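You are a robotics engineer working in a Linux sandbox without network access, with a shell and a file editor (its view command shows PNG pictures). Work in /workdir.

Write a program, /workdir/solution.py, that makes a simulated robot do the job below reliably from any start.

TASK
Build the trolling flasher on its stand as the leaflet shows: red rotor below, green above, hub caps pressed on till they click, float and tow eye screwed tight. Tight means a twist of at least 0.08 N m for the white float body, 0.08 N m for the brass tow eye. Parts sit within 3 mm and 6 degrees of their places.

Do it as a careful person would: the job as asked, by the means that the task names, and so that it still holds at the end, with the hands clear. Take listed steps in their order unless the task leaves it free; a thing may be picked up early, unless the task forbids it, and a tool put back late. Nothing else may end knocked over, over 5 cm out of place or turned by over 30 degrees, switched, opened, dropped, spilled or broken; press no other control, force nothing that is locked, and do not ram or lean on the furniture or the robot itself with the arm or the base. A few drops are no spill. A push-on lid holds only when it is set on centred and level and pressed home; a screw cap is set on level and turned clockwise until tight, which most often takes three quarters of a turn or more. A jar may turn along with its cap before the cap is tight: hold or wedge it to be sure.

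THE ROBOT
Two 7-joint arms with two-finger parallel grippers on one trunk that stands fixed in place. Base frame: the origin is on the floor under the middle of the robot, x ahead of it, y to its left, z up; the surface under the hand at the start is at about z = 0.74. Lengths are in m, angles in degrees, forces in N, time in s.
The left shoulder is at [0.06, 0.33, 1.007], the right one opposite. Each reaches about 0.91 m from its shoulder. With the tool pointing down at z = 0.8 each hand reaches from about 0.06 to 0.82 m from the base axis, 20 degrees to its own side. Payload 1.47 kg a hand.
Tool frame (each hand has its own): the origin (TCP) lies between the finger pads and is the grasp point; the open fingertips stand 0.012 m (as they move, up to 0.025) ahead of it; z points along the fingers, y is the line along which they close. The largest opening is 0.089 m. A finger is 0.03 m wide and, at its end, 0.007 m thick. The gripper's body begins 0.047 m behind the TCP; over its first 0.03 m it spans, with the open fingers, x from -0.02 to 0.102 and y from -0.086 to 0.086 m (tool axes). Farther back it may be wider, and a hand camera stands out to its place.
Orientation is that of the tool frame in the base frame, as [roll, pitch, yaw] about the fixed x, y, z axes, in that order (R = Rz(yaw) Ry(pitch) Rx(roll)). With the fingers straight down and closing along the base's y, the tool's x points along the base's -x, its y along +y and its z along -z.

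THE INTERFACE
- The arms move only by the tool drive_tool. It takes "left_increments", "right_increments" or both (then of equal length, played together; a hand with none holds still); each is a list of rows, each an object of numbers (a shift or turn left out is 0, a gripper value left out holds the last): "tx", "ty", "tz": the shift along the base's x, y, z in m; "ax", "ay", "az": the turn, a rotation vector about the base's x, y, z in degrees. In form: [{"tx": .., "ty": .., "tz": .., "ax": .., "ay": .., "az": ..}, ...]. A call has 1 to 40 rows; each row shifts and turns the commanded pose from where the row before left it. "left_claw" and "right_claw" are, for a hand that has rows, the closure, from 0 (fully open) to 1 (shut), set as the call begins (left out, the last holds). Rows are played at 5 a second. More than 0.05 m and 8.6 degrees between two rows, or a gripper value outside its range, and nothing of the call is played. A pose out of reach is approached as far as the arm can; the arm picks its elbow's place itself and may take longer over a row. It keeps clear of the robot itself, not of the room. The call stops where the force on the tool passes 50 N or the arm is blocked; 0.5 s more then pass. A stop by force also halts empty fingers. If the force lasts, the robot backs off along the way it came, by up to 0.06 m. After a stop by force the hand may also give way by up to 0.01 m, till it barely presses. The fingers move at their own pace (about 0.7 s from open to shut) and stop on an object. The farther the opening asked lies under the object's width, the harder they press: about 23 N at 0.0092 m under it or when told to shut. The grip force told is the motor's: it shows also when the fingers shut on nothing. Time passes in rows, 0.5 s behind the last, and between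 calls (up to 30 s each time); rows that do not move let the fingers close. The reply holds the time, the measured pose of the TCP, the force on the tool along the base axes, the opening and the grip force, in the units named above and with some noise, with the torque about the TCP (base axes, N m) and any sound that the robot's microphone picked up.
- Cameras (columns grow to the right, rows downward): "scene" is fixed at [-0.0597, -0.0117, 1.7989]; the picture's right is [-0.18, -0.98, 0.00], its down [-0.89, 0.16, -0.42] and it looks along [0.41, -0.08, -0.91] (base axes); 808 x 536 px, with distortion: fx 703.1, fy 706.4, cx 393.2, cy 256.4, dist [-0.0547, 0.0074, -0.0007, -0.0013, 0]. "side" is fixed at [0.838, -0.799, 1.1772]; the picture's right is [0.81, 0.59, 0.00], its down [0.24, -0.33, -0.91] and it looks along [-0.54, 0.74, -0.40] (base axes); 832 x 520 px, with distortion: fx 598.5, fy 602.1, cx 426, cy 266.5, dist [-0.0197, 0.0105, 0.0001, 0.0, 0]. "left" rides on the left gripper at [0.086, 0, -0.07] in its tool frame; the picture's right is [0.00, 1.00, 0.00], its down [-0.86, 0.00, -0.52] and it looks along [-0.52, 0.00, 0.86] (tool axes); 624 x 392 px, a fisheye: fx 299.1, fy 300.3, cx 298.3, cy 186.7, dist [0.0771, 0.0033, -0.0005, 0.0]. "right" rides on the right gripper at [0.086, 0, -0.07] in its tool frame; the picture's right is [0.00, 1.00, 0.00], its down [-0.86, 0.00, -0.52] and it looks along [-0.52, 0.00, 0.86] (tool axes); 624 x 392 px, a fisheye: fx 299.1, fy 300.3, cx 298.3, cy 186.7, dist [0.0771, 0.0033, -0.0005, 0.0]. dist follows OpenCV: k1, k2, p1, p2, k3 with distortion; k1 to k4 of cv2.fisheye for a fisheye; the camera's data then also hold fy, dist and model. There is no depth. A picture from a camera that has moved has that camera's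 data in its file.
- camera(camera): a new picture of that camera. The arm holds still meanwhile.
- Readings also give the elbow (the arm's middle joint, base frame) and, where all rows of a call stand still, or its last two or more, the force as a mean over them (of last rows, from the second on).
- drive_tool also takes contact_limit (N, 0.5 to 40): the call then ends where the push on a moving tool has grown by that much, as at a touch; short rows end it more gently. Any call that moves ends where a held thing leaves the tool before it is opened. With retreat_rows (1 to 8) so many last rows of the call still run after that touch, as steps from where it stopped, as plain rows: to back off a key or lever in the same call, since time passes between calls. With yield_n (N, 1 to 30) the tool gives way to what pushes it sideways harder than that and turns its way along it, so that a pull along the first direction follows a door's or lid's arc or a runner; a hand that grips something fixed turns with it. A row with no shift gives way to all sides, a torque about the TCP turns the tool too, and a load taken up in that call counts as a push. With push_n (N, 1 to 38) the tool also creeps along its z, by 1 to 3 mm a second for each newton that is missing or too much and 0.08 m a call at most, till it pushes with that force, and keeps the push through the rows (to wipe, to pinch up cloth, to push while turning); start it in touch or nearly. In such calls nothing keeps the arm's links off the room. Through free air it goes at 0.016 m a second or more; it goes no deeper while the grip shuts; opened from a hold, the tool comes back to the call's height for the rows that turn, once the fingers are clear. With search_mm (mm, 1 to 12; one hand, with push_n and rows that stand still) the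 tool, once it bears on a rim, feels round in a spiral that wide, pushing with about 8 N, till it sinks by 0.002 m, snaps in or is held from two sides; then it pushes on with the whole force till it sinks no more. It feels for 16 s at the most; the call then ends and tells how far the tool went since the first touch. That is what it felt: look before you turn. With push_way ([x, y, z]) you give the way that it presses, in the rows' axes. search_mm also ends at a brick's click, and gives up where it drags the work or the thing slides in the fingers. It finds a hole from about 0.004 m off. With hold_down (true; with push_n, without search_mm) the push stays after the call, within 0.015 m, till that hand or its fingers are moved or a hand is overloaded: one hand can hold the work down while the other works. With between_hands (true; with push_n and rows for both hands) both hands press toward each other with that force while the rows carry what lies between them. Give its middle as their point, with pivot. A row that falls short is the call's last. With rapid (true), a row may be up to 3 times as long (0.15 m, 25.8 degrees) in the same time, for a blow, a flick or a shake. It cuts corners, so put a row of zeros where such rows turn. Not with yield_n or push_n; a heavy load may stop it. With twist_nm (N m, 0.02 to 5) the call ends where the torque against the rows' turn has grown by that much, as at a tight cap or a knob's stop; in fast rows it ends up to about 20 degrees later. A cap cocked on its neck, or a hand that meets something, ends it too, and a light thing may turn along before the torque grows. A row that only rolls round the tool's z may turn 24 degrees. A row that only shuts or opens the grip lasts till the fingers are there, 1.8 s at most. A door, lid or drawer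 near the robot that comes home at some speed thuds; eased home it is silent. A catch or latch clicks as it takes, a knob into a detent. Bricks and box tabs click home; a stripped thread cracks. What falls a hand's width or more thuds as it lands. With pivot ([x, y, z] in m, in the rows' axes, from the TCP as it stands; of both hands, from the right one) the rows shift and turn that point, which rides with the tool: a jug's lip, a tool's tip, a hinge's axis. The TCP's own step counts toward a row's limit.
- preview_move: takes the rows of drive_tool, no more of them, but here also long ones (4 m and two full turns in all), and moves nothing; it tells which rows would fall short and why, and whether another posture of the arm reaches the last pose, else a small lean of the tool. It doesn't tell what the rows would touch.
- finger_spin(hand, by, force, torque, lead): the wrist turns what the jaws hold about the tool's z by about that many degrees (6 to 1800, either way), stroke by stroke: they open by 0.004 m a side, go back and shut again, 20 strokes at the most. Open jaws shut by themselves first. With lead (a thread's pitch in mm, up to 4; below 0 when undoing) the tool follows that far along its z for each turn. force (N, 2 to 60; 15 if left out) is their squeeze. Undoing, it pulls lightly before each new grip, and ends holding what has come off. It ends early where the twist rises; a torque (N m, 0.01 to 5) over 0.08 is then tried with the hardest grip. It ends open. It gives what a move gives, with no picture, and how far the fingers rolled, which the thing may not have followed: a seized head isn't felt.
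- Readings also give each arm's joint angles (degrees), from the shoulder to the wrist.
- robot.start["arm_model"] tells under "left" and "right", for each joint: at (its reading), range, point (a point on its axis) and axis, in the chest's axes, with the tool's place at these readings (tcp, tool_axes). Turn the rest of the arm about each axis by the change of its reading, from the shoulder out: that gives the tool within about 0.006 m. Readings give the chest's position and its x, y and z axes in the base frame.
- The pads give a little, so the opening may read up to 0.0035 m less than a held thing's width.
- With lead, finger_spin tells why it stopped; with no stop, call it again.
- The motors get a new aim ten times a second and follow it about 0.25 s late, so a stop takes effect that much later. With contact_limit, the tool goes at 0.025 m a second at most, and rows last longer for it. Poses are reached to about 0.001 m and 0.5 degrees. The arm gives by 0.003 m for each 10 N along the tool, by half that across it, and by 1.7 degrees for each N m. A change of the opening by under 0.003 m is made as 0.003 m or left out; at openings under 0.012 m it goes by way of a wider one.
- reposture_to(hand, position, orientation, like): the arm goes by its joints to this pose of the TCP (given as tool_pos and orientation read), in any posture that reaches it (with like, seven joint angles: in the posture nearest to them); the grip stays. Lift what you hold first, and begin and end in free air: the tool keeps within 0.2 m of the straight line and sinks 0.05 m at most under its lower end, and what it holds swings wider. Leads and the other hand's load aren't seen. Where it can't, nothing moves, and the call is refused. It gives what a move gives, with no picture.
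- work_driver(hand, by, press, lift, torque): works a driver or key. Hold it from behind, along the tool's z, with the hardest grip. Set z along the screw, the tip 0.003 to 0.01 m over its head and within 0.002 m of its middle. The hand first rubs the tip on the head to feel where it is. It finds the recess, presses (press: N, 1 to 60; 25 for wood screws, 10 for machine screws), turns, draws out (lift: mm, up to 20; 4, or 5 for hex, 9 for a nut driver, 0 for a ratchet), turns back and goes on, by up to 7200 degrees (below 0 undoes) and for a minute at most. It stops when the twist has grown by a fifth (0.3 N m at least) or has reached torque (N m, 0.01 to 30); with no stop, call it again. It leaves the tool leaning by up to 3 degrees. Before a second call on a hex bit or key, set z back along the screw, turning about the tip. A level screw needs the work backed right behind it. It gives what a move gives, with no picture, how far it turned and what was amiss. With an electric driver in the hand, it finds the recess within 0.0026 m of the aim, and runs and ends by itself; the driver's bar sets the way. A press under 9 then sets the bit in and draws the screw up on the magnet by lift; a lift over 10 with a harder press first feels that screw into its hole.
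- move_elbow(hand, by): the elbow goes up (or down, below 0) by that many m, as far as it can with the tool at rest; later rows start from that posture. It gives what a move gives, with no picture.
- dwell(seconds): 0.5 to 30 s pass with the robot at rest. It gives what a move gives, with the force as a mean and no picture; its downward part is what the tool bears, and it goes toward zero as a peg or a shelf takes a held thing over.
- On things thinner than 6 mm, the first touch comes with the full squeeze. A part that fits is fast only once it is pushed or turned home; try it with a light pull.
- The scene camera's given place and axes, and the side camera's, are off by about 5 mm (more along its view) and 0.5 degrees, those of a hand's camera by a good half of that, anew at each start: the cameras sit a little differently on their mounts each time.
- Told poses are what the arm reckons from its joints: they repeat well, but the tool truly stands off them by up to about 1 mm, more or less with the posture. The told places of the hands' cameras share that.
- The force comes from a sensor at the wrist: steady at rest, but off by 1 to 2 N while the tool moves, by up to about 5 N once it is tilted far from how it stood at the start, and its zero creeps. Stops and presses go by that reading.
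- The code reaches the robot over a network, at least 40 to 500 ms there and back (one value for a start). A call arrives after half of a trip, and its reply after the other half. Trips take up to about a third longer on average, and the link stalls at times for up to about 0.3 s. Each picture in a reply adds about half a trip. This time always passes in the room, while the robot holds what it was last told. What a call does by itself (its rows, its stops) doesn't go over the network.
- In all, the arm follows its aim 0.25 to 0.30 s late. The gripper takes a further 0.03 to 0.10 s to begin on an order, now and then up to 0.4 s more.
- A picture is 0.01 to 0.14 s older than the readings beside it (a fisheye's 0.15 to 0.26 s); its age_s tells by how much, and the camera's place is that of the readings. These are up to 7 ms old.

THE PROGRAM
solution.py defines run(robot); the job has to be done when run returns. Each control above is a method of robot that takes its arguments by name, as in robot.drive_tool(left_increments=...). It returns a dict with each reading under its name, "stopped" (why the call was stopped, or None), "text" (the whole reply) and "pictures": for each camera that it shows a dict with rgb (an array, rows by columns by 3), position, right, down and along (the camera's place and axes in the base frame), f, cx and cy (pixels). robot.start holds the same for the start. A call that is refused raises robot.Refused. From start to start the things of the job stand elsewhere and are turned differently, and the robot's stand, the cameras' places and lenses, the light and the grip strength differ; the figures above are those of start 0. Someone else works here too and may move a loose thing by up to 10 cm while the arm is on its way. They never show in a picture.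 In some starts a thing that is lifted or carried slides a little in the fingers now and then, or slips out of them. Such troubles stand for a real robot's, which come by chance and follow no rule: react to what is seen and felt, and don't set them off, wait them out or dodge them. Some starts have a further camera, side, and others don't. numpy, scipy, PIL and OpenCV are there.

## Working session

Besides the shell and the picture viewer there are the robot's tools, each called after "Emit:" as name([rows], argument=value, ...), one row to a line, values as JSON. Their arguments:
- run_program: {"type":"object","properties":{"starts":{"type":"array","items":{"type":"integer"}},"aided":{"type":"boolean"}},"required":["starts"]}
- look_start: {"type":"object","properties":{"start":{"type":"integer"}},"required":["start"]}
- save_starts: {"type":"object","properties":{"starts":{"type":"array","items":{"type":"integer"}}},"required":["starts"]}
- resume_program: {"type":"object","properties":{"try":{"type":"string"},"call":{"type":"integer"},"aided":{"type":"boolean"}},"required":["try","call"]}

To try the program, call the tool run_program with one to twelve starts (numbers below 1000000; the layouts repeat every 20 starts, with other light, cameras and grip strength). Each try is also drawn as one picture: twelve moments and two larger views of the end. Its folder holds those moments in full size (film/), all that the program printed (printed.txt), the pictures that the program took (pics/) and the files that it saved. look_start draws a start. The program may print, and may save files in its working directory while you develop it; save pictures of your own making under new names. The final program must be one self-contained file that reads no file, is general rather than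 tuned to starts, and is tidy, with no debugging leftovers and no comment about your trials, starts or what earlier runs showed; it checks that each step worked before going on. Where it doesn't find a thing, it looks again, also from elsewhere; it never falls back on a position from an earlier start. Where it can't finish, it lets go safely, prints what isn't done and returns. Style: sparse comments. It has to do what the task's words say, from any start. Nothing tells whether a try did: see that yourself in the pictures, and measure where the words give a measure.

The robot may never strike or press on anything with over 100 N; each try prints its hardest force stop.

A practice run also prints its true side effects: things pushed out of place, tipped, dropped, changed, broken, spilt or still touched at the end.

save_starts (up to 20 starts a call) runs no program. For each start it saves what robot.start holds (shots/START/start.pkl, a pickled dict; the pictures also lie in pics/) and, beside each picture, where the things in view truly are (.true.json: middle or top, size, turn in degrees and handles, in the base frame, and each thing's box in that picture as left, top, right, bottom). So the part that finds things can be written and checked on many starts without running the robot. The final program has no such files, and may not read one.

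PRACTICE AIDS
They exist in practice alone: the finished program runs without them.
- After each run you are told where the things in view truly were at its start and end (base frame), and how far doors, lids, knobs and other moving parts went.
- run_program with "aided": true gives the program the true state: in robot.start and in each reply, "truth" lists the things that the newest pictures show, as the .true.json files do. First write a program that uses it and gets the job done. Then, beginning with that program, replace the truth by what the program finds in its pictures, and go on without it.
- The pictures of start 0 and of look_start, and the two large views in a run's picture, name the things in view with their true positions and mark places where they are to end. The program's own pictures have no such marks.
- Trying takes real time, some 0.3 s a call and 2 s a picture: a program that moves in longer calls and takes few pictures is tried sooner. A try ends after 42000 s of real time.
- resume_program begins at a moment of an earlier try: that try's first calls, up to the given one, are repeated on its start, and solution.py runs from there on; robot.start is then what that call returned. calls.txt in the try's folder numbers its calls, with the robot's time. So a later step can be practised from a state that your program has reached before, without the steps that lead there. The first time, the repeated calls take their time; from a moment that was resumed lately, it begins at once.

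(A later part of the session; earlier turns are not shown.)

```bash
cd /workdir; cat src/a_geom.py; cat src/f_find.py
```

```text
"""Builds the trolling flasher on its stand.

Parts are located by fitting their shapes to hand-camera pictures. A part that
cannot be picked up the way it has to be set on is passed from hand to hand.
Every part is measured again in the fingers, and checked once it is in place.
"""
import collections
import copy
import functools
import itertools
import math

import cv2
import numpy as np
from scipy.spatial import ConvexHull
from scipy.spatial.transform import Rotation

MM = 0.001
X, Y, Z = np.eye(3)
HANDS = ('left', 'right')
OTHER = {'left': 'right', 'right': 'left'}


# ---------------------------------------------------------------- geometry

def norm(v):
    return float(np.linalg.norm(v))


def unit(v):
    v = np.asarray(v, float)
    return v / (np.linalg.norm(v, axis=-1, keepdims=True) + 1e-12)


def turn(vector):
    """Rotation matrix of a rotation vector in degrees."""
    return cv2.Rodrigues(np.radians(np.asarray(vector, float)))[0]


def turn_of(R):
    return Rotation.from_matrix(R[:3, :3]).as_rotvec(degrees=True)


def angle(a, b):
    return math.degrees(math.atan2(norm(np.cross(a, b)), float(np.dot(a, b))))


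def heading(v):
    return math.degrees(math.atan2(v[1], v[0]))


def wrap(a, period=360.0):
    return (a + period / 2) % period - period / 2


def swing(a, b):
    """Smallest rotation that takes direction a to b."""
    axis = np.cross(a, b)
    if norm(axis) < 1e-9:
        axis = np.cross(a, X if abs(a[0]) < 0.9 else Y)
    return turn(unit(axis) * angle(a, b))


def pose(R=None, p=(0, 0, 0)):
    T = np.eye(4)
    if R is not None:
        T[:3, :3] = R
    T[:3, 3] = p
    return T


def inv(T):
    return pose(T[:3, :3].T, -T[:3, :3].T @ T[:3, 3])


def apply(T, points):
    return np.asarray(points) @ T[:3, :3].T + T[:3, 3]


def shifted(T, by):
    return pose(T[:3, :3], T[:3, 3] + by)


def turned(T, R, about):
    return pose(R @ T[:3, :3], about + R @ (T[:3, 3] - about))


def frame(y, z, p=(0, 0, 0)):
    y = unit(y)
    z = unit(z - y * np.dot(y, z))
    return pose(np.column_stack([np.cross(y, z), y, z]), p)


def pointing_down(yaw, p):
    """Tool pose with the fingers down and the camera looking towards yaw."""
    return pose(turn(Z * yaw) @ np.diag([-1.0, 1.0, -1.0]), p)


def gap(A, B):
    return norm(A[:3, 3] - B[:3, 3]), norm(turn_of(A[:3, :3] @ B[:3, :3].T))


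def between(A, B, s):
    R = turn(turn_of(B[:3, :3] @ A[:3, :3].T) * s) @ A[:3, :3]
    return pose(R, A[:3, 3] * (1 - s) + B[:3, 3] * s)

# ----------------------------------------------------------- finding parts

TABLE = 0.74


def orientations(axes, spins, period=360, along=Z):
    """Rotations that point `along` all round the sphere, each with several turns about it."""
    k = np.arange(axes)
    tilt, azimuth = np.arccos(1 - 2 * k / (axes - 1)), k * 2.39996
    spin = Rotation.from_rotvec(np.outer(np.arange(spins) * period / spins, Z), degrees=True).as_matrix()
    R = Rotation.from_euler('yz', np.c_[tilt, azimuth]).as_matrix()[:, None] @ spin
    return R.reshape(-1, 3, 3) @ (np.eye(3) if along is Z else swing(along, Z))


SIGHTS = orientations(120, 1)[:, :, 2]


class Kind:
    """A sort of part.

    `core` (mm) is the middle of its thickest piece, which has the colour `colour` and looks `girth` mm thick.
    It repeats itself every `spin` degrees about its z (0: round) and lies at rest with one of `ups` upward.
    """

    def __init__(self, name, shape, colour, core, girth, turns, spin, ups):
        self.name, self.shape, self.colour = name, shape, colour
        self.sort = name.split()[-1]
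        self.core, self.girth, self.turns, self.spin, self.ups = np.array(core) * MM, girth, turns, spin, ups
        probes = []
        for c in set(shape.colours):
            skin = shape.skin[shape.skin[:, 6] == c]
            skin = skin[np.lexsort(np.round(skin[:, [0, 3, 4, 5]].T / [[0.001], [0.7], [0.7], [0.7]]))]
            probes.append(skin[np.unique(np.linspace(0, len(skin) - 1, 56).astype(int))])
            probes[-1][:, 7] *= skin[:, 7].sum() / probes[-1][:, 7].sum() / MM ** 2 * (0.5 if c == PALE else 1)
        probes = np.vstack(probes)
        self.probes, self.probe_colours = probes[:, :3] - self.core, probes[:, 6].astype(int)
        self.probe_areas = np.array([np.maximum(probes[:, 3:6] @ sight, 0) * probes[:, 7]
                                     * ~shape.hides(sight, probes[:, :3]) for sight in SIGHTS])
        height = {'vane': 11, 'hub': 11.5, 'cap': 1.5}.get(self.sort)
        self.flip = height and pose(turn(X * 180), Z * height * MM)


class Thing:
    def __init__(self, kind, T, lie='free', merit=0.0):
        self.kind, self.shape, self.T, self.lie, self.merit = kind, kind.shape, T, lie, merit

    @property
    def core(self):
        return apply(self.T, self.kind.core)


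VANE_TURNS, DISC_TURNS = orientations(260, 12, along=X), orientations(60, 1)
KINDS = {kind.name: kind for kind in [
    Kind('keel', KEEL, GOLD, (0, 0, 16), (4, 20), orientations(150, 8, 180), 180, (Z, X, Y)),
    Kind('bead', BEAD, PINK, (0, 0, 6), (3, 10), DISC_TURNS, 0, (Z, X)),
    Kind('float', FLOAT, PALE, (0, 0, 25), (8, 20), orientations(500, 1), 0, (Z,)),
    Kind('eye', EYE, GOLD, (0, 0, 17), (2.4, 16), orientations(80, 6, 180), 180, (Z, unit([0, 0.97, -0.22]))),
    *[kind for name, colour in (('red', RED), ('green', GREEN)) for kind in (
        Kind(name + ' hub', hub_shape(colour), colour, (0, 0, 7), (7, 34), DISC_TURNS, 90, (Z, -Z)),
        Kind(name + ' cap', cap_shape(colour), colour, (0, 0, 2), (7, 28), DISC_TURNS, 0, (Z, -Z)),
        Kind(name + ' vane', vane_shape(colour), colour, (1.5, 0, 4), (3, 13), VANE_TURNS, 360, ()))]]}


def judge(shape, T, views, offsets=None):
    """How well the pictures bear a pose out.

    Gives a merit, the shares of its colours and of its edges that are there, and the edges' part of the merit.
    """
    sums = np.full(4, 1e-6)
    for k, view in enumerate(views):
        S = T if offsets is None else shifted(T, offsets[k])
        uv, colours, area = view.cover(shape, S)
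        weight = area * np.where(colours == PALE, 0.5, 1)
        sums[:2] += view.agreement(uv, colours) @ weight, weight.sum()
        line = Outline(view, shape, S)
        if len(line.uv) > 3:
            line.measure(2)
            weight = line.weight * shape.spacing * np.where(line.outer | (line.colour == HOLE), 1, 0.5)
            sums[2:] += (line.strength * np.exp(-(line.offset / 0.9) ** 2)) @ weight, weight.sum()
    agree, area, found, length = sums / len(views)
    return agree + 3 * (found - 0.4 * length), (1 + agree / area) / 2, found / length, found - 0.4 * length


def rough_merit(kind, R, core, views, room=None):
    """Colour agreement for many poses at once, given by rotation and place of the core."""
    points = core[:, None] + kind.probes @ R.transpose(0, 2, 1)
    merit = 0
    for view in views:
        areas = kind.probe_areas[((view.eye - core.mean(0)) @ R @ SIGHTS.T).argmax(1)]
        merit = merit + (view.agreement((view.project(points) + 0.5).astype(int), kind.probe_colours) * areas).sum(1)
    merit = merit / len(views)
    sunk = np.maximum(0, -room.support(points[:, ::2]).min(1) / MM - 2) if room else 0
    return merit - np.abs(merit) * np.minimum(0.04 * sunk, 1)


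def guesses(kind, core, views, room, R, count, flat=False):
    """Distinct poses near a place that the colours speak for, starting from the rotations R."""
    rng, found = np.random.default_rng(0), []
    merit = rough_merit(kind, R, np.tile(core, (len(R), 1)), views, room)
    while len(found) < count and merit.max() > -1e9:
        best, place = R[merit.argmax()], core
        alike = R[:, :, 2] @ best[:, 2] > 0.85
        if kind.spin > 90:
            side = R[:, :, 0] @ best[:, 0]
            alike &= (np.abs(side) if kind.spin == 180 else side) > 0.85
        merit[alike] = -np.inf
        for size in (1, 1, 0.7, 0.5, 0.3, 0.2):
            steps = rng.normal(size=(40, 6)) * size * (np.arange(40) > 0)[:, None] * ((0, 0, 1, 1, 1, 0) if flat else 1)
            tried = Rotation.from_rotvec(steps[:, :3] * 8, degrees=True).as_matrix() @ best
            places = place + steps[:, 3:] * 2.5 * MM
            value = rough_merit(kind, tried, places, views, room)
            best, place = tried[value.argmax()], places[value.argmax()]
        found.append((value.max(), kind, pose(best, place - best @ kind.core), 'flat' if flat else 'free'))
    return found


def candidates(kind, core, views, room):
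    """Rough poses of a part near a place: lying anyhow, flat on a support, or in a socket."""
    lowest = ((kind.shape.vertices - kind.core) @ kind.turns[:, 2].T).min(0) + core[2]
    found = guesses(kind, core, views, room, kind.turns[lowest > min(TABLE - 0.015, np.quantile(lowest, 0.8))], 6)
    for up, level in itertools.product(kind.ups, room.LEVELS):
        height = level - ((kind.shape.vertices - kind.core) @ up).min()
        if abs(height - core[2]) < 0.014:
            yaws = [0] if kind.spin <= 90 and abs(up[2]) == 1 else range(0, 360, 12)
            R = np.array([turn(Z * yaw) @ swing(up, Z) for yaw in yaws])
            found += guesses(kind, np.r_[core[:2], height], views, room, R, 1, flat=True)
    seats = [T for T in room.seats(kind) if norm(apply(T, kind.core) - core) < 0.014]
    return found, [(kind, T, 'seated') for T in seats]


def best_spin(kind, T, views):
    """A hub's turn about its axis: where its four holes are darkest."""
    spins = np.arange(0, 90, 3.0)
    a = np.radians(spins[:, None] + 90 * np.arange(4)).ravel()
    up = (views[0].eye - T[:3, 3]) @ T[:3, 2] > 0
    points = apply(T, np.c_[HOLE_RADIUS * np.cos(a), HOLE_RADIUS * np.sin(a), np.full(len(a), 0.0117 * up)])
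    light = 0
    for view in views:
        seen = view.shows(points) & ~kind.shape.hides(apply(inv(T), view.eye), apply(inv(T), points))
        value = np.log(sample(view.signal, view.project(points))[:, 0] + 8)
        if seen.any():
            light = light + np.where(seen, value - value[seen].mean(), 0)
    light = np.broadcast_to(light, len(a)).reshape(-1, 4).sum(1)
    return T @ pose(turn(Z * spins[sum(np.roll(light, k) for k in range(-3, 4)).argmin()]))


SLACKS = {'free': (5, 5, 5, 20, 20, 20), 'flat': (5, 5, 0.3, 0.2, 0.2, 20), 'seated': (3, 3, 0.4, 1.5, 1.5, 4),
          'built': (2, 2, 1, 3, 3, 3)}


def settle(kind, T, lie, views, room):
    """Fits a rough pose closely. A pose that is at rest counts for more, one that floats or sinks in for less."""
    T = refine(kind.shape, T, views, (4, 3, 2), SLACKS[lie], play=0.7)[0]
    if kind.spin == 90:
        T = best_spin(kind, T, views)
    T, offsets = refine(kind.shape, T, views, (2.5, 2, 2), SLACKS[lie], play=0.7)
    merit, colours, edges, _ = judge(kind.shape, T, views, offsets)
    clear = 0 if lie == 'seated' else room.support(apply(T, kind.shape.cloud)).min() / MM
    merit *= (1 if lie == 'free' else 1.06) - np.clip(0.04 * (abs(clear) - 1.5), 0, 0.15 if clear > 0 else 0.9)
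    return Thing(kind, T, lie, merit if colours > 0.7 and edges > 0.3 else 0)


def identify(kinds, core, views, room, known=None, thorough=False):
    """The kind and pose that explain the pictures best near a place."""
    rough, poses = [], [(known.kind, known.T, known.lie)] if known else []
    for kind in kinds:
        found, seated = candidates(kind, core, views, room)
        rough += found
        poses += seated
        for shift in (X, -X, Y, -Y, Z, -Z) if thorough else ():
            rough += candidates(kind, core + 7 * MM * shift, views, room)[0]
    rough.sort(key=lambda r: -r[0])
    rough = [r[1:] for r in rough if r[0] >= rough[0][0] - 0.3 * abs(rough[0][0])]
    poses += [r for r in rough if r[2] == 'free'][:16 if thorough else 4] + [r for r in rough if r[2] == 'flat'][:3]
    best = max((settle(*p, views, room) for p in poses), key=lambda thing: thing.merit)
    if best.kind.flip is None:
        return best
    return max(best, settle(best.kind, best.T @ best.kind.flip, 'free', views, room), key=lambda thing: thing.merit)


def views_of(point, views, count=5):
    seeing = [v for v in views if v.shows(point[None], 10, 8 * MM)[0]]
    return sorted(seeing, key=lambda v: norm(v.eye - point))[:count]


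def patches(colour, views, allowed):
    """Middles and half widths (mm) of the unexplained patches of a colour, widest first."""
    depth = []
    for view in views:
        share = view.share(colour) + (view.share(ORANGE) if colour == PALE else 0)
        mask = cv2.morphologyEx(((share > 0.5) & view.free(colour)).astype(np.uint8), cv2.MORPH_CLOSE, np.ones((3, 3)))
        depth.append(cv2.GaussianBlur(cv2.distanceTransform(mask, cv2.DIST_L2, 5), (0, 0), 1))

    def width(points):
        widths = np.full((len(views), len(points)), np.nan)
        for view, d, row in zip(views, depth, widths):
            far = np.linalg.norm(points - view.eye, axis=1)
            if far.min() < 0.45:
                seen = view.shows(points, 6) & (far < 0.45)
                row[seen] = (sample(d, view.project(points)) * far / view.focal[0] / MM)[seen]
        count = np.isfinite(widths).sum(0)
        return np.where(count > 1, (np.nansum(np.sqrt(widths), 0) / np.maximum(count, 1)) ** 2, 0)

    found = []
    for view, d in zip(views, depth):
        v, u = np.nonzero((d == cv2.dilate(d, np.ones((15, 15)))) & (d > (6 if colour == PALE else 2)))
        rough = view.on_level(np.c_[u, v], TABLE + 0.015)
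        for k in np.flatnonzero(allowed(rough) & (np.linalg.norm(rough - view.eye, axis=1) < 0.42)):
            if any(norm(np.cross(p - view.eye, unit(rough[k] - view.eye))) < (w + 3) * MM for p, w in found):
                continue
            points = view.on_level(np.c_[u, v][k], TABLE + np.arange(3, 60, 3) * MM)
            points = points[width(points).argmax()] + 2 * MM * box(*[range(-2, 3)] * 3)
            widths = width(points)
            if widths.max() > 2.4 and allowed(points[widths.argmax()][None])[0]:
                found.append((points[widths.argmax()], widths.max()))
    return sorted(found, key=lambda f: -f[1])


def find_things(kinds, views, room):
    things = []
    for view in views:
        uv = np.moveaxis(np.indices(view.size[::-1] // 4)[::-1], 0, -1) * 4 + 2
        outside = cv2.resize(1 - room.allows(view.on_level(uv, TABLE)).astype(np.uint16), view.size.tolist(),
                             interpolation=cv2.INTER_NEAREST)
        view.claimed |= outside << PALE | outside << GOLD
    for colour in (RED, GREEN, PINK, PALE, GOLD):
        tried = []
        while any(kind.colour == colour for kind in kinds):
            before = len(things)
            for core, width in patches(colour, views, room.allows):
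                fitting = [k for k in kinds if k.girth[0] < width < k.girth[1]
                           and (k.colour == colour or (k.sort, colour) == ('eye', PALE))]
                near = views_of(core, views)
                taken = any(t.shape.distance(apply(inv(t.T), core[None]))[0] < 2 * MM for t in things)
                if not fitting or len(near) < 2 or taken or any(norm(core - p) < 5 * MM for p in tried):
                    continue
                tried.append(core)
                thing = identify(fitting, core, near, room)
                if thing.merit > 60:
                    things.append(thing)
                    for view in views:
                        view.claim(thing.shape, thing.T)
            if len(things) == before:
                break
    return things
```

```bash
cd /workdir; export OMP_NUM_THREADS=1; ls runs/012_start10/show_07* runs/012_start10/show_08* | head -40; python - <<'E'
import cv2,glob,numpy as np
fs=[f for f in sorted(glob.glob('runs/012_start10/show_*')) if any(k in f for k in('0797_','0857_'))]+[f for f in sorted(glob.glob('runs/012_start13/show_*')) if '_0963_' in f]+[f for f in sorted(glob.glob('runs/012_start0/show_*')) if 'placed_eye' in f][-1:]
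print(fs)
ims=[cv2.imread(f) for f in fs]
while len(ims)%2: ims.append(np.zeros_like(ims[0]))
cv2.imwrite('tmp/m.jpg',np.vstack([np.hstack(ims[k:k+2]) for k in range(0,len(ims),2)]))
E
```

```text
runs/012_start10/show_0701_097_last_look.jpg
runs/012_start10/show_0724_098_placed_eye.jpg
runs/012_start10/show_0729_099_examine_eye.jpg
runs/012_start10/show_0731_100_last_look.jpg
runs/012_start10/show_0752_101_placed_eye.jpg
runs/012_start10/show_0757_102_examine_eye.jpg
runs/012_start10/show_0759_103_last_look.jpg
runs/012_start10/show_0781_104_placed_eye.jpg
runs/012_start10/show_0786_105_examine_eye.jpg
runs/012_start10/show_0788_106_last_look.jpg
runs/012_start10/show_0797_107_aim_eye.jpg
runs/012_start10/show_0800_108_aim_eye.jpg
runs/012_start10/show_0808_109_aim_eye.jpg
runs/012_start10/show_0857_110_placed_eye.jpg
runs/012_start10/show_0888_111_placed_eye.jpg
runs/012_start10/show_0890_112_last_look.jpg
['runs/012_start10/show_0797_107_aim_eye.jpg', 'runs/012_start10/show_0857_110_placed_eye.jpg', 'runs/012_start13/show_0963_117_placed_eye.jpg', 'runs/012_start0/show_0932_113_placed_eye.jpg']
```

View /workdir/tmp/m.jpg

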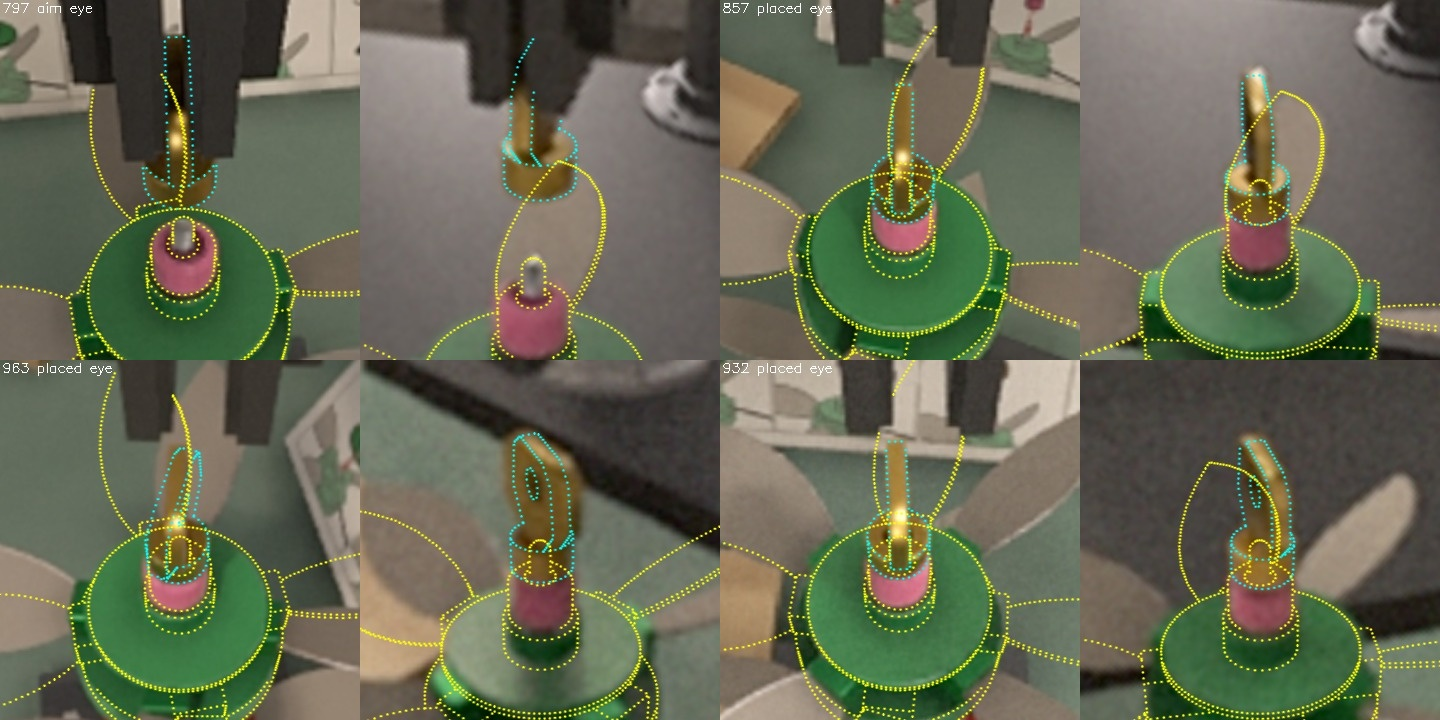

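```bash
cd /workdir; export OMP_NUM_THREADS=1; cat dev/util.py; ls -la --time-style=full-iso runs/012_start7/pics | sed -n '4p;100p;200p;300p;400p;500p;$p' | cut -c24-
```

```text
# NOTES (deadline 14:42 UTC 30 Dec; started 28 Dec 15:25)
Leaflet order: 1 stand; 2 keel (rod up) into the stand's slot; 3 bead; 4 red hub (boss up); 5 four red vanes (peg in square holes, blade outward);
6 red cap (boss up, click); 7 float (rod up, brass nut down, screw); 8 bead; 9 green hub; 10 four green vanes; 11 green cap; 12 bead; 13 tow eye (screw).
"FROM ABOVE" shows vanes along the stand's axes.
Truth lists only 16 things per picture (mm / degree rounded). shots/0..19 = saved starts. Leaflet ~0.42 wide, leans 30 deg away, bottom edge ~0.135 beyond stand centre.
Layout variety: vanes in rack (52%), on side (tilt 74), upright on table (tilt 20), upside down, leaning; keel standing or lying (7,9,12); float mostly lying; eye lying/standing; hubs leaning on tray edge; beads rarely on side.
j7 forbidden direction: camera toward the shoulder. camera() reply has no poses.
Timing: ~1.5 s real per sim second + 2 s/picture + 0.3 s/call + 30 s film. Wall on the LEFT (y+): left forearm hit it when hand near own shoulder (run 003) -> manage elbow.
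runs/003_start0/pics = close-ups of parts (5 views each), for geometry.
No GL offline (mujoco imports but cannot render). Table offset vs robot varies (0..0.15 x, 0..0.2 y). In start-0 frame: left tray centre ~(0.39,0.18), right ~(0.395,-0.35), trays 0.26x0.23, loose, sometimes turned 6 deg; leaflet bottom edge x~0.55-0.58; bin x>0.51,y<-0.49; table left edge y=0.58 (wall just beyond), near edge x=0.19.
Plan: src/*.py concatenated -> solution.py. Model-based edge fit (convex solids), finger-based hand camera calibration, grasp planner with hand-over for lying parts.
## Measured dims (mm)
vane (origin peg axis at block underside): block x -7.5..11,y+-6,z 0..11; peg +-4, 10 long, chamfer; blade centre z5.5, pitch red +30 / green -30 about x, tip 82, half width 15.3
hub r28 h11.5, boss r7.5 to 24, holes centre r17 half 4.1, bore r2.8; cap r23.5 h2, boss r8.7 to 10; bead r7.5 h12 (chamfers)
keel 36x12x32, rod r2.5 to 87; float nut r8 h7.4, r15 z15..35, band 21..29, r7 at 44, rod to 111; eye nut r7 h8, plate +-13 (~4 thick) to 30, hole r3.6 at 21.5
stand plate 120x120x14, block 56x30 to 33, slot 37x13; tray 235x265x12, rack x 18.5..43, y+-122.7, top 24 (tray frame); small pins on trays
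dev/dims.py = dimension fitter; dev/util.py = crop/ortho/save helpers; dev/build.sh concatenates src -> dev/sol.py
import sys,glob,json,pickle,time; sys.path.insert(0,'/workdir/dev')
from sol import *
np.set_printoptions(precision=3,suppress=True,linewidth=170)
def loadpic(f):
    d=json.load(open(f[:-3]+'json')); d['rgb']=cv2.imread(f)[...,::-1].copy(); return d
def load(f):
    c=View(loadpic(f)); c.name=f.split('/')[-1][:-4]; c.T0=c.T.copy(); return c
def crop(c,T,half=0.04,n=300,items=(),gamma=0.75,up=None,label=None):
    T=np.asarray(T,float); a=unit(T-c.eye); up=Z if abs(a[2])<0.97 else -c.T[:3,1]; r=unit(np.cross(a,up)); d=np.cross(a,r)
    g=np.linspace(-half,half,n); A,B=np.meshgrid(g,g)
    uv=c.project(T+A.reshape(-1,1)*r+B.reshape(-1,1)*d).reshape(n,n,2).astype(np.float32)
    im=cv2.remap(c.rgb,uv[...,0],uv[...,1],cv2.INTER_CUBIC); im=(255*(im/255.)**gamma).astype(np.uint8)
    for shape,S in items:
        o=Outline(c,shape,S); P=apply(S,o.points)-c.eye; P=P*(norm(T-c.eye)/(P@a))[:,None]+c.eye-T
        for p,ou in zip(P,o.outer):
            x,y=(p@r+half)/(2*half)*(n-1),(p@d+half)/(2*half)*(n-1)
            cv2.circle(im,(int(x*16),int(y*16)),12,(0,255,255) if ou else (255,0,255),-1,cv2.LINE_AA,4)
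    cv2.putText(im,label or getattr(c,'name',''),(2,12),0,0.4,(255,255,0))
    return im
def ortho(c,O,u,v,xr,yr,ppm=8,gamma=0.75):
    """picture on the plane O + x u + y v (mm ranges), with a 5 mm grid of dots"""
    xs=np.arange(xr[0],xr[1],1/ppm); ys=np.arange(yr[1],yr[0],-1/ppm); A,B=np.meshgrid(xs,ys)
    uv=c.project(O+MM*(A[...,None]*u+B[...,None]*v)).astype(np.float32)
    im=cv2.remap(c.rgb,uv[...,0],uv[...,1],cv2.INTER_CUBIC); im=(255*(im/255.)**gamma).astype(np.uint8)
    for x in range(int(np.ceil(xr[0]/5))*5,xr[1],5):
        for y in range(int(np.ceil(yr[0]/5))*5,yr[1],5):
            cv2.circle(im,(int((x-xr[0])*ppm),int((yr[1]-y)*ppm)),2 if x==0 or y==0 else 1,(0,255,255) if x%10==0 and y%10==0 else (0,0,255),-1)
    return im
def save(f,rows):
    w=max(sum(i.shape[1] for i in r) for r in rows); out=[]
    for r in rows:
        h=max(i.shape[0] for i in r)
        x=np.hstack([np.pad(i,((0,h-i.shape[0]),(0,0),(0,0))) for i in r]); out.append(np.pad(x,((0,0),(0,w-x.shape[1]),(0,0))))
    cv2.imwrite(f,np.vstack(out)[...,::-1])
def readlog(run):
    out=[]
    with open(run+'/log.pkl','rb') as f:
        while True:
            try: out.append(pickle.load(f))
            except EOFError: break
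    F=sorted(glob.glob(run+'/pics/*.png'),key=lambda f:int(f.split('/')[-1].split('_')[0])); P={}
    for f in F:
        n,c=f.split('/')[-1][:-4].split('_',1); P.setdefault(c,[]).append(f)
    for name,args,reply,t in out:
        if isinstance(reply,dict):
            for c,d in reply.get('pictures',{}).items():
                if P.get(c): d['file']=P[c].pop(0)
    return out
def withrgb(d):
    d=dict(d); d['rgb']=cv2.imread(d['file'])[...,::-1].copy(); return d
def toolpose(r,h): return pose(Rotation.from_euler('xyz',r[h+'_orientation'],degrees=True).as_matrix(),r[h+'_tool_pos'])
def surveyrun(s): return glob.glob(f'/workdir/runs/00[56]_start{s}')[0]
def surveydata(s):
    L=readlog(surveyrun(s)); out={h:[] for h in HANDS}; truth={}
    for name,args,r,t in L:
        if 'left_tool_pos' in r: last=r
        for h in HANDS:
            if h in r.get('pictures',{}): out[h].append((withrgb(r['pictures'][h]),toolpose(last,h),last[h+'_opening']))
        for th in r.get('truth',[]): truth[th['name'],tuple(th['centre'])]=th
    return out,list(truth.values())
def surveyviews(s):
    D,truth=surveydata(s); M=pickle.load(open('/workdir/tmp/mounts.pkl','rb')); V=[]
    for h in HANDS:
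        cast=colour_cast([d[0]['rgb'] for d in D[h][1:]])
        for p,T,o in D[h][1:]:
            v=View(p,cast); tool=v.T@inv(MOUNT); v.T=tool@M[s,h]; v.hands=gripper(tool,89.5)[:2]; v.hand=h; v.name=p['file'].split('/')[-1][:-4]; V.append(v)
    return V,truth

PAL=np.array([(255,0,0),(0,255,0),(255,100,255),(255,255,0),(255,150,0),(190,190,190),(50,50,50),(110,80,40),(0,70,70),(0,0,0)],np.float32)
def labels(v):
    s=np.dstack([v.share(c) for c in range(10)]); return (s@PAL).clip(0,255).astype(np.uint8)
def surveyworld(s):
    V,truth=surveyviews(s); room,things=load_state(f'/workdir/tmp/world{s}.pkl')
    for v in V: v.blockers=room.fixtures
    return V,truth,room,things
class Run:
    """A try's log: view(n) is the picture of call n as the program saw it; state(n) the last checkpoint before it."""
    def __init__(s,name):
        s.dir='/workdir/runs/'+name; s.L=readlog(s.dir); s.states=sorted(glob.glob(s.dir+'/state_*.pkl'))
    def state(s,n): return load_state(([f for f in s.states if int(f[-8:-4])<=n] or s.states[:1])[-1])
    def reading(s,n): return next(x[2] for x in s.L[n::-1] if isinstance(x[2],dict) and 'left_tool_pos' in x[2])
    def view(s,n):
        h=s.L[n][1]['camera']; st=s.state(n)['hands'][h]; r=s.reading(n); v=View(withrgb(s.L[n][2]['pictures'][h]),st['cast'])
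        v.tool=v.T@inv(MOUNT); v.T=v.tool@st['mount']; v.name=f'{n} {h}'; o=OTHER[h]
        v.hands=gripper(v.tool,r[h+'_opening']/MM+0.8)[:2]+gripper(toolpose(r,o),r[o+'_opening']/MM+0.8); return v
    def cams(s,lo,hi): return [n for n in range(lo,min(hi+1,len(s.L))) if s.L[n][0]=='camera' and s.L[n][1]['camera'] in HANDS]
t    266 1970-01-01 00:00:00.000000000 +0000 000_left.json
t    274 1970-01-01 00:00:00.000000000 +0000 1038_left.json
t    273 1970-01-01 00:00:00.000000000 +0000 1184_right.json
t    272 1970-01-01 00:00:00.000000000 +0000 1341_left.json
t    271 1970-01-01 00:00:00.000000000 +0000 1498_right.json
t    273 1970-01-01 00:00:00.000000000 +0000 1600_right.json
t 293174 1970-01-01 00:00:00.000000000 +0000 998_right.png
```

```bash
cd /workdir; cat src/g_room.py; cat src/b_shape.py
```

```text
# ---------------------------------------------------------------- the room

class Ground:
    """The table seen from above, as several pictures show it together."""

    CELL, CORNER, SIZE = 0.004, np.array([0.1, -0.8]), (225, 425)

    def __init__(self, views):
        self.xy = np.moveaxis(np.indices(self.SIZE), 0, -1) * self.CELL + self.CORNER
        points = np.dstack([self.xy, np.full(self.SIZE, TABLE + 0.008)]).reshape(-1, 3)
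        seen = np.zeros((len(points), 3), np.float32)
        for view in views:
            uv = view.project(points).round().astype(int)
            ok = ((uv >= 0) & (uv < view.size)).all(1)
            if view.fisheye:
                ok &= np.linalg.norm(points - view.eye, axis=1) < 0.55
            seen[ok] += view.share(np.array([MAT, WOOD, GREY]), (uv[ok, 1:], uv[ok, :1]))
        mat, wood, grey = np.moveaxis(seen.reshape(*self.SIZE, 3), -1, 0)
        self.wood = (wood > 0.5) & (wood > mat)
        self.mat = (mat > 0.5) & (mat > 0.15 * grey) & ~self.wood
        self.grey = (grey > 0.5) & ~self.mat & ~self.wood

    @classmethod
    def cells(cls, points):
        i = np.clip(((points[..., :2] - cls.CORNER) / cls.CELL + 0.5).astype(int), 0, np.array(cls.SIZE) - 1)
        return i[..., 0], i[..., 1]

    def local(self, T):
        return np.moveaxis((self.xy - T[:2, 3]) @ T[:2, :2], -1, 0)

    def match(self, inside, outside, x, y, yaws):
        """Best pose of a rectangle that is filled with one thing and bordered by another, and how well it fits."""
        half = int((math.hypot(max(np.abs(x)), y) + 0.03) / self.CELL)
        grid = np.moveaxis(np.mgrid[-half:half + 1, -half:half + 1], 0, -1) * self.CELL
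        best = (-1, None)
        for yaw in yaws:
            a, b = np.moveaxis(grid @ turn(Z * yaw)[:2, :2], -1, 0)
            out = np.maximum(np.maximum(x[0] - a, a - x[1]), np.abs(b) - y)
            fit = 0
            for image, kernel in ((inside, (out < 0) & (out > -0.04)), (outside, (out > 0) & (out < 0.02) & (a < x[2]))):
                fit = fit + cv2.filter2D(image.astype(np.float32), -1, kernel / kernel.sum() / 2,
                                         borderType=cv2.BORDER_CONSTANT)
            i = np.unravel_index(fit.argmax(), fit.shape)
            if fit[i] > best[0]:
                best = (fit[i], pose(turn(Z * yaw), [*self.xy[i], TABLE]))
        return best

    def trays(self):
        found, wood = [], self.wood.copy()
        for _ in range(2):
            fit, T = self.match(wood, self.mat, (-0.115, 0.115, 1), 0.13, range(-42, 43, 6))
            a, b = self.local(T)
            wood[(np.abs(a) < 0.14) & (np.abs(b) < 0.15)] = False
            if fit > 0.55:
                found.append(T)
        return sorted(found, key=lambda T: -T[1, 3])

    def stand(self):
        fit, T = self.match(self.grey, self.mat | self.wood, (-0.06, 0.06, 1), 0.06, range(0, 90, 6))
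        return T if fit > 0.7 else None

    def heights(self):
        """Height map of the tall things round the work: leaflet, bin and wall."""
        clear = cv2.morphologyEx((self.mat | self.wood).astype(np.uint8), cv2.MORPH_OPEN, np.ones((4, 4)))
        clear = cv2.morphologyEx(clear, cv2.MORPH_CLOSE, np.ones((38, 38)), borderValue=0)
        middle = np.median(self.xy[self.wood & (self.xy[..., 0] < 0.75)][:, 0])
        height = np.where((cv2.dilate(1 - clear, np.ones((7, 7))) > 0) & (self.xy[..., 0] > middle), 0.12, 0)
        fit, leaflet = self.match(self.grey & (self.xy[..., 0] > middle), self.mat, (0, 0.06, 0.02), 0.21,
                                  range(-24, 25, 2))
        a, b = self.local(leaflet)
        zone = (a > -0.03) & (a < 0.3) & (np.abs(b) < 0.26)
        height[zone] = np.where(np.abs(b) < 0.225, np.clip((a + 0.006) * 1.73, 0, 0.29), 0)[zone]
        left = self.xy[0, np.flatnonzero(clear.sum(0) > 10).max(), 1]
        height[self.xy[..., 1] > left + 0.01] = 2
        clear[(a > -0.005) & (np.abs(b) < 0.225)] = 0
        return TABLE + height, clear > 0


def fit_flat(shape, T, views, turns):
    """Fits a thing that stands on the table, trying each of the turns that its outline leaves open."""
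    near, fits = views_of(T[:3, 3], views, 6), []
    for a in turns:
        S, offsets = refine(shape, T @ pose(turn(Z * a)), near, (6, 4, 3, 2), (8, 8, 0.02, 0.01, 0.01, 8), play=0.7)
        fits.append((judge(shape, S, near, offsets)[3], pose(turn(Z * heading(S[:3, 0])), [*S[:2, 3], TABLE])))
    return max(fits, key=lambda fit: fit[0])


class Room:
    """The table with the trays and the stand that parts lie on, and the tall things round it."""

    LEVELS = TABLE + np.array([0, 12, 24]) * MM

    def __init__(self, ground):
        self.heights, self.open = ground.heights()
        self.trays, self.stand = [], None

    def fit_trays(self, places, views):
        fits = [[fit_flat(shape, T, views, (0, 180)) for shape in (TRAY, KEEL_TRAY)] for T in places]
        gains = [holder[0] - plain[0] for plain, holder in fits]
        self.trays = [(KEEL_TRAY, fit[1][1]) if gain == max(gains) else (TRAY, fit[0][1]) for fit, gain in zip(fits, gains)]

    @property
    def fixtures(self):
        return self.trays + ([] if self.stand is None else [(STAND, self.stand)])

    def allows(self, points):
        return self.open[Ground.cells(points)]

    def above(self, points):
        """Roughly how far the points are from the table and the tall things."""
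        height = self.heights[Ground.cells(points)]
        return (points[..., 2] - height) * np.where(height > TABLE, 0.5, 1)

    def support(self, points):
        """How far the points are from what parts lie on."""
        flat = points.reshape(-1, 3)
        d = flat[:, 2] - TABLE
        for shape, T in self.fixtures if d.min() < 0.06 else ():
            local = apply(inv(T), flat)
            near = (np.abs(local - shape.middle) < shape.half + 0.025).all(1)
            if near.any():
                far = shape.distance(local[near])
                if shape in SLOT_PLACES and far.min() < 0:
                    far[(far < 0) & (SLOT.distance(apply(inv(SLOT_PLACES[shape]), local[near])) < 0)] = 0
                d[near] = np.minimum(d[near], far)
        return d.reshape(points.shape[:-1])

    def distance(self, points):
        return np.minimum(self.above(points), self.support(points))

    def seats(self, kind):
        """Poses in which a part stands in a socket."""
        if kind.sort == 'vane':
            return [T @ seat @ pose(turn(Z * a)) for _, T in self.trays for seat in RACK_SEATS for a in (0, 90, 180, 270)]
        return [T @ KEEL_SEAT for shape, T in self.trays if shape is KEEL_TRAY and kind.sort == 'keel']



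# ------------------------------------------------------------------ shapes

def box(x, y, z):
    return np.array(list(itertools.product(x, y, z)), float)


def lathe(*profile, sides=32):
    a = np.linspace(0, 2 * np.pi, sides, endpoint=False)
    return np.vstack([np.c_[r * np.cos(a), r * np.sin(a), np.full(sides, z)] for r, z in profile])


def oblong(x, y, z):
    return np.array([[x[0], y[0], z], [x[1], y[0], z], [x[1], y[1], z], [x[0], y[1], z]], float)


class Shape:
    """Convex solids (vertices in mm, colour), with the rims of holes drawn on them."""

    def __init__(self, solids, rims=(), spacing=1.5):
        self.solids, self.planes, self.rims, edges, skin = [], [], rims, [], []
        rng = np.random.default_rng(0)
        for vertices, colour in solids:
            V = vertices * MM
            hull = ConvexHull(V)
            eq = hull.equations
            self.solids.append((V[hull.vertices], colour))
            self.planes.append(eq[np.unique(np.round(eq, 5) + 0.0, axis=0, return_index=True)[1]])
            for i, corners in enumerate(hull.simplices):
                for k, j in enumerate(hull.neighbors[i]):
                    bend = eq[i, :3] @ eq[j, :3]
                    if j > i and bend < 0.9999:
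                        a, b = V[np.delete(corners, k)]
                        edges.append((a, b, eq[i, :3], eq[j, :3], bend < 0.6, colour))
            tri = V[hull.simplices]
            area = np.linalg.norm(np.cross(tri[:, 1] - tri[:, 0], tri[:, 2] - tri[:, 0]), axis=1) / 2
            count = int(area.sum() / (2 * spacing * MM) ** 2) + 20
            face = np.searchsorted(np.cumsum(area), (np.arange(count) + 0.5) * area.sum() / count)
            points = np.einsum('ij,ijk->ik', rng.dirichlet([1, 1, 1], count), tri[face])
            skin.append(np.c_[points, eq[face, :3], np.full((count, 2), (colour, area.sum() / count))])
        for loop, normal in rims:
            for a, b in zip(loop * MM, np.roll(loop, 1, 0) * MM):
                edges.append((a, b, normal, normal, True, HOLE))
        rows = []
        for a, b, n1, n2, sharp, colour in edges:
            count = max(1, round(norm(b - a) / (spacing * MM)))
            weight = min(1.0, norm(b - a) / (spacing * MM))
            for s in (np.arange(count) + 0.5) / count:
                rows.append(np.r_[a + s * (b - a), unit(b - a), n1, n2, sharp, colour, weight])
        self.starts = np.cumsum([0] + [len(p) for p in self.planes[:-1]])
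        self.planes = np.vstack(self.planes)
        rows, skin = np.array(rows), np.vstack(skin)
        rows = rows[self.distance(rows[:, :3]) > -0.1 * MM]
        skin = skin[self.distance(skin[:, :3] + skin[:, 3:6] * 0.1 * MM) > 0]
        self.edge, self.along, self.n1, self.n2 = rows[:, :3], rows[:, 3:6], rows[:, 6:9], rows[:, 9:12]
        self.sharp, self.edge_colour, self.weight = rows[:, 12] > 0, rows[:, 13].astype(int), rows[:, 14]
        self.skin, self.spacing = skin, spacing
        self.colours = np.array([colour for _, colour in solids])
        self.vertices = np.vstack([v for v, _ in self.solids])
        self.middle = (self.vertices.min(0) + self.vertices.max(0)) / 2
        self.half = self.vertices.max(0) - self.middle
        self.radius = np.linalg.norm(self.vertices - self.middle, axis=1).max()
        cloud = np.vstack([self.vertices, self.edge[self.sharp], skin[:, :3]])
        self.cloud = cloud[np.sort(np.unique(np.round(cloud / (2 * spacing * MM)), axis=0, return_index=True)[1])]

    def distance(self, points):
        d = points @ self.planes[:, :3].T + self.planes[:, 3]
        return np.maximum.reduceat(d, self.starts, axis=1).min(1)

    def nearest(self, points, reach):
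        """Least distance of the points from the shape, up to `reach`."""
        points = points[(np.abs(points - self.middle) < self.half + max(reach, 0)).all(1)]
        return min(reach, self.distance(points).min()) if len(points) else reach

    def depths(self, eye, rays):
        """How far each ray from the eye runs before it meets each solid."""
        slope = rays @ self.planes[:, :3].T
        t = -(self.planes[:, :3] @ eye + self.planes[:, 3] + 0.02 * MM) / np.where(slope == 0, 1e-12, slope)
        enter = np.maximum.reduceat(np.where(slope < 0, t, 0), self.starts, axis=1)
        leave = np.minimum.reduceat(np.where(slope < 0, 9, t), self.starts, axis=1)
        return np.where(enter < leave, enter, np.inf)

    def hides(self, eye, points, beyond=-0.25 * MM):
        """Whether the ray from the eye meets the shape before (or up to `beyond` behind) each point."""
        return self.depths(eye, unit(points - eye)).min(1) < np.linalg.norm(points - eye, axis=1) + beyond


def joined(bodies):
    """One shape out of several (shape, pose) pairs."""
    return Shape([(apply(T, v) / MM, colour) for shape, T in bodies for v, colour in shape.solids],
                 [(apply(T, loop * MM) / MM, T[:3, :3] @ side) for shape, T in bodies for loop, side in shape.rims])
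```

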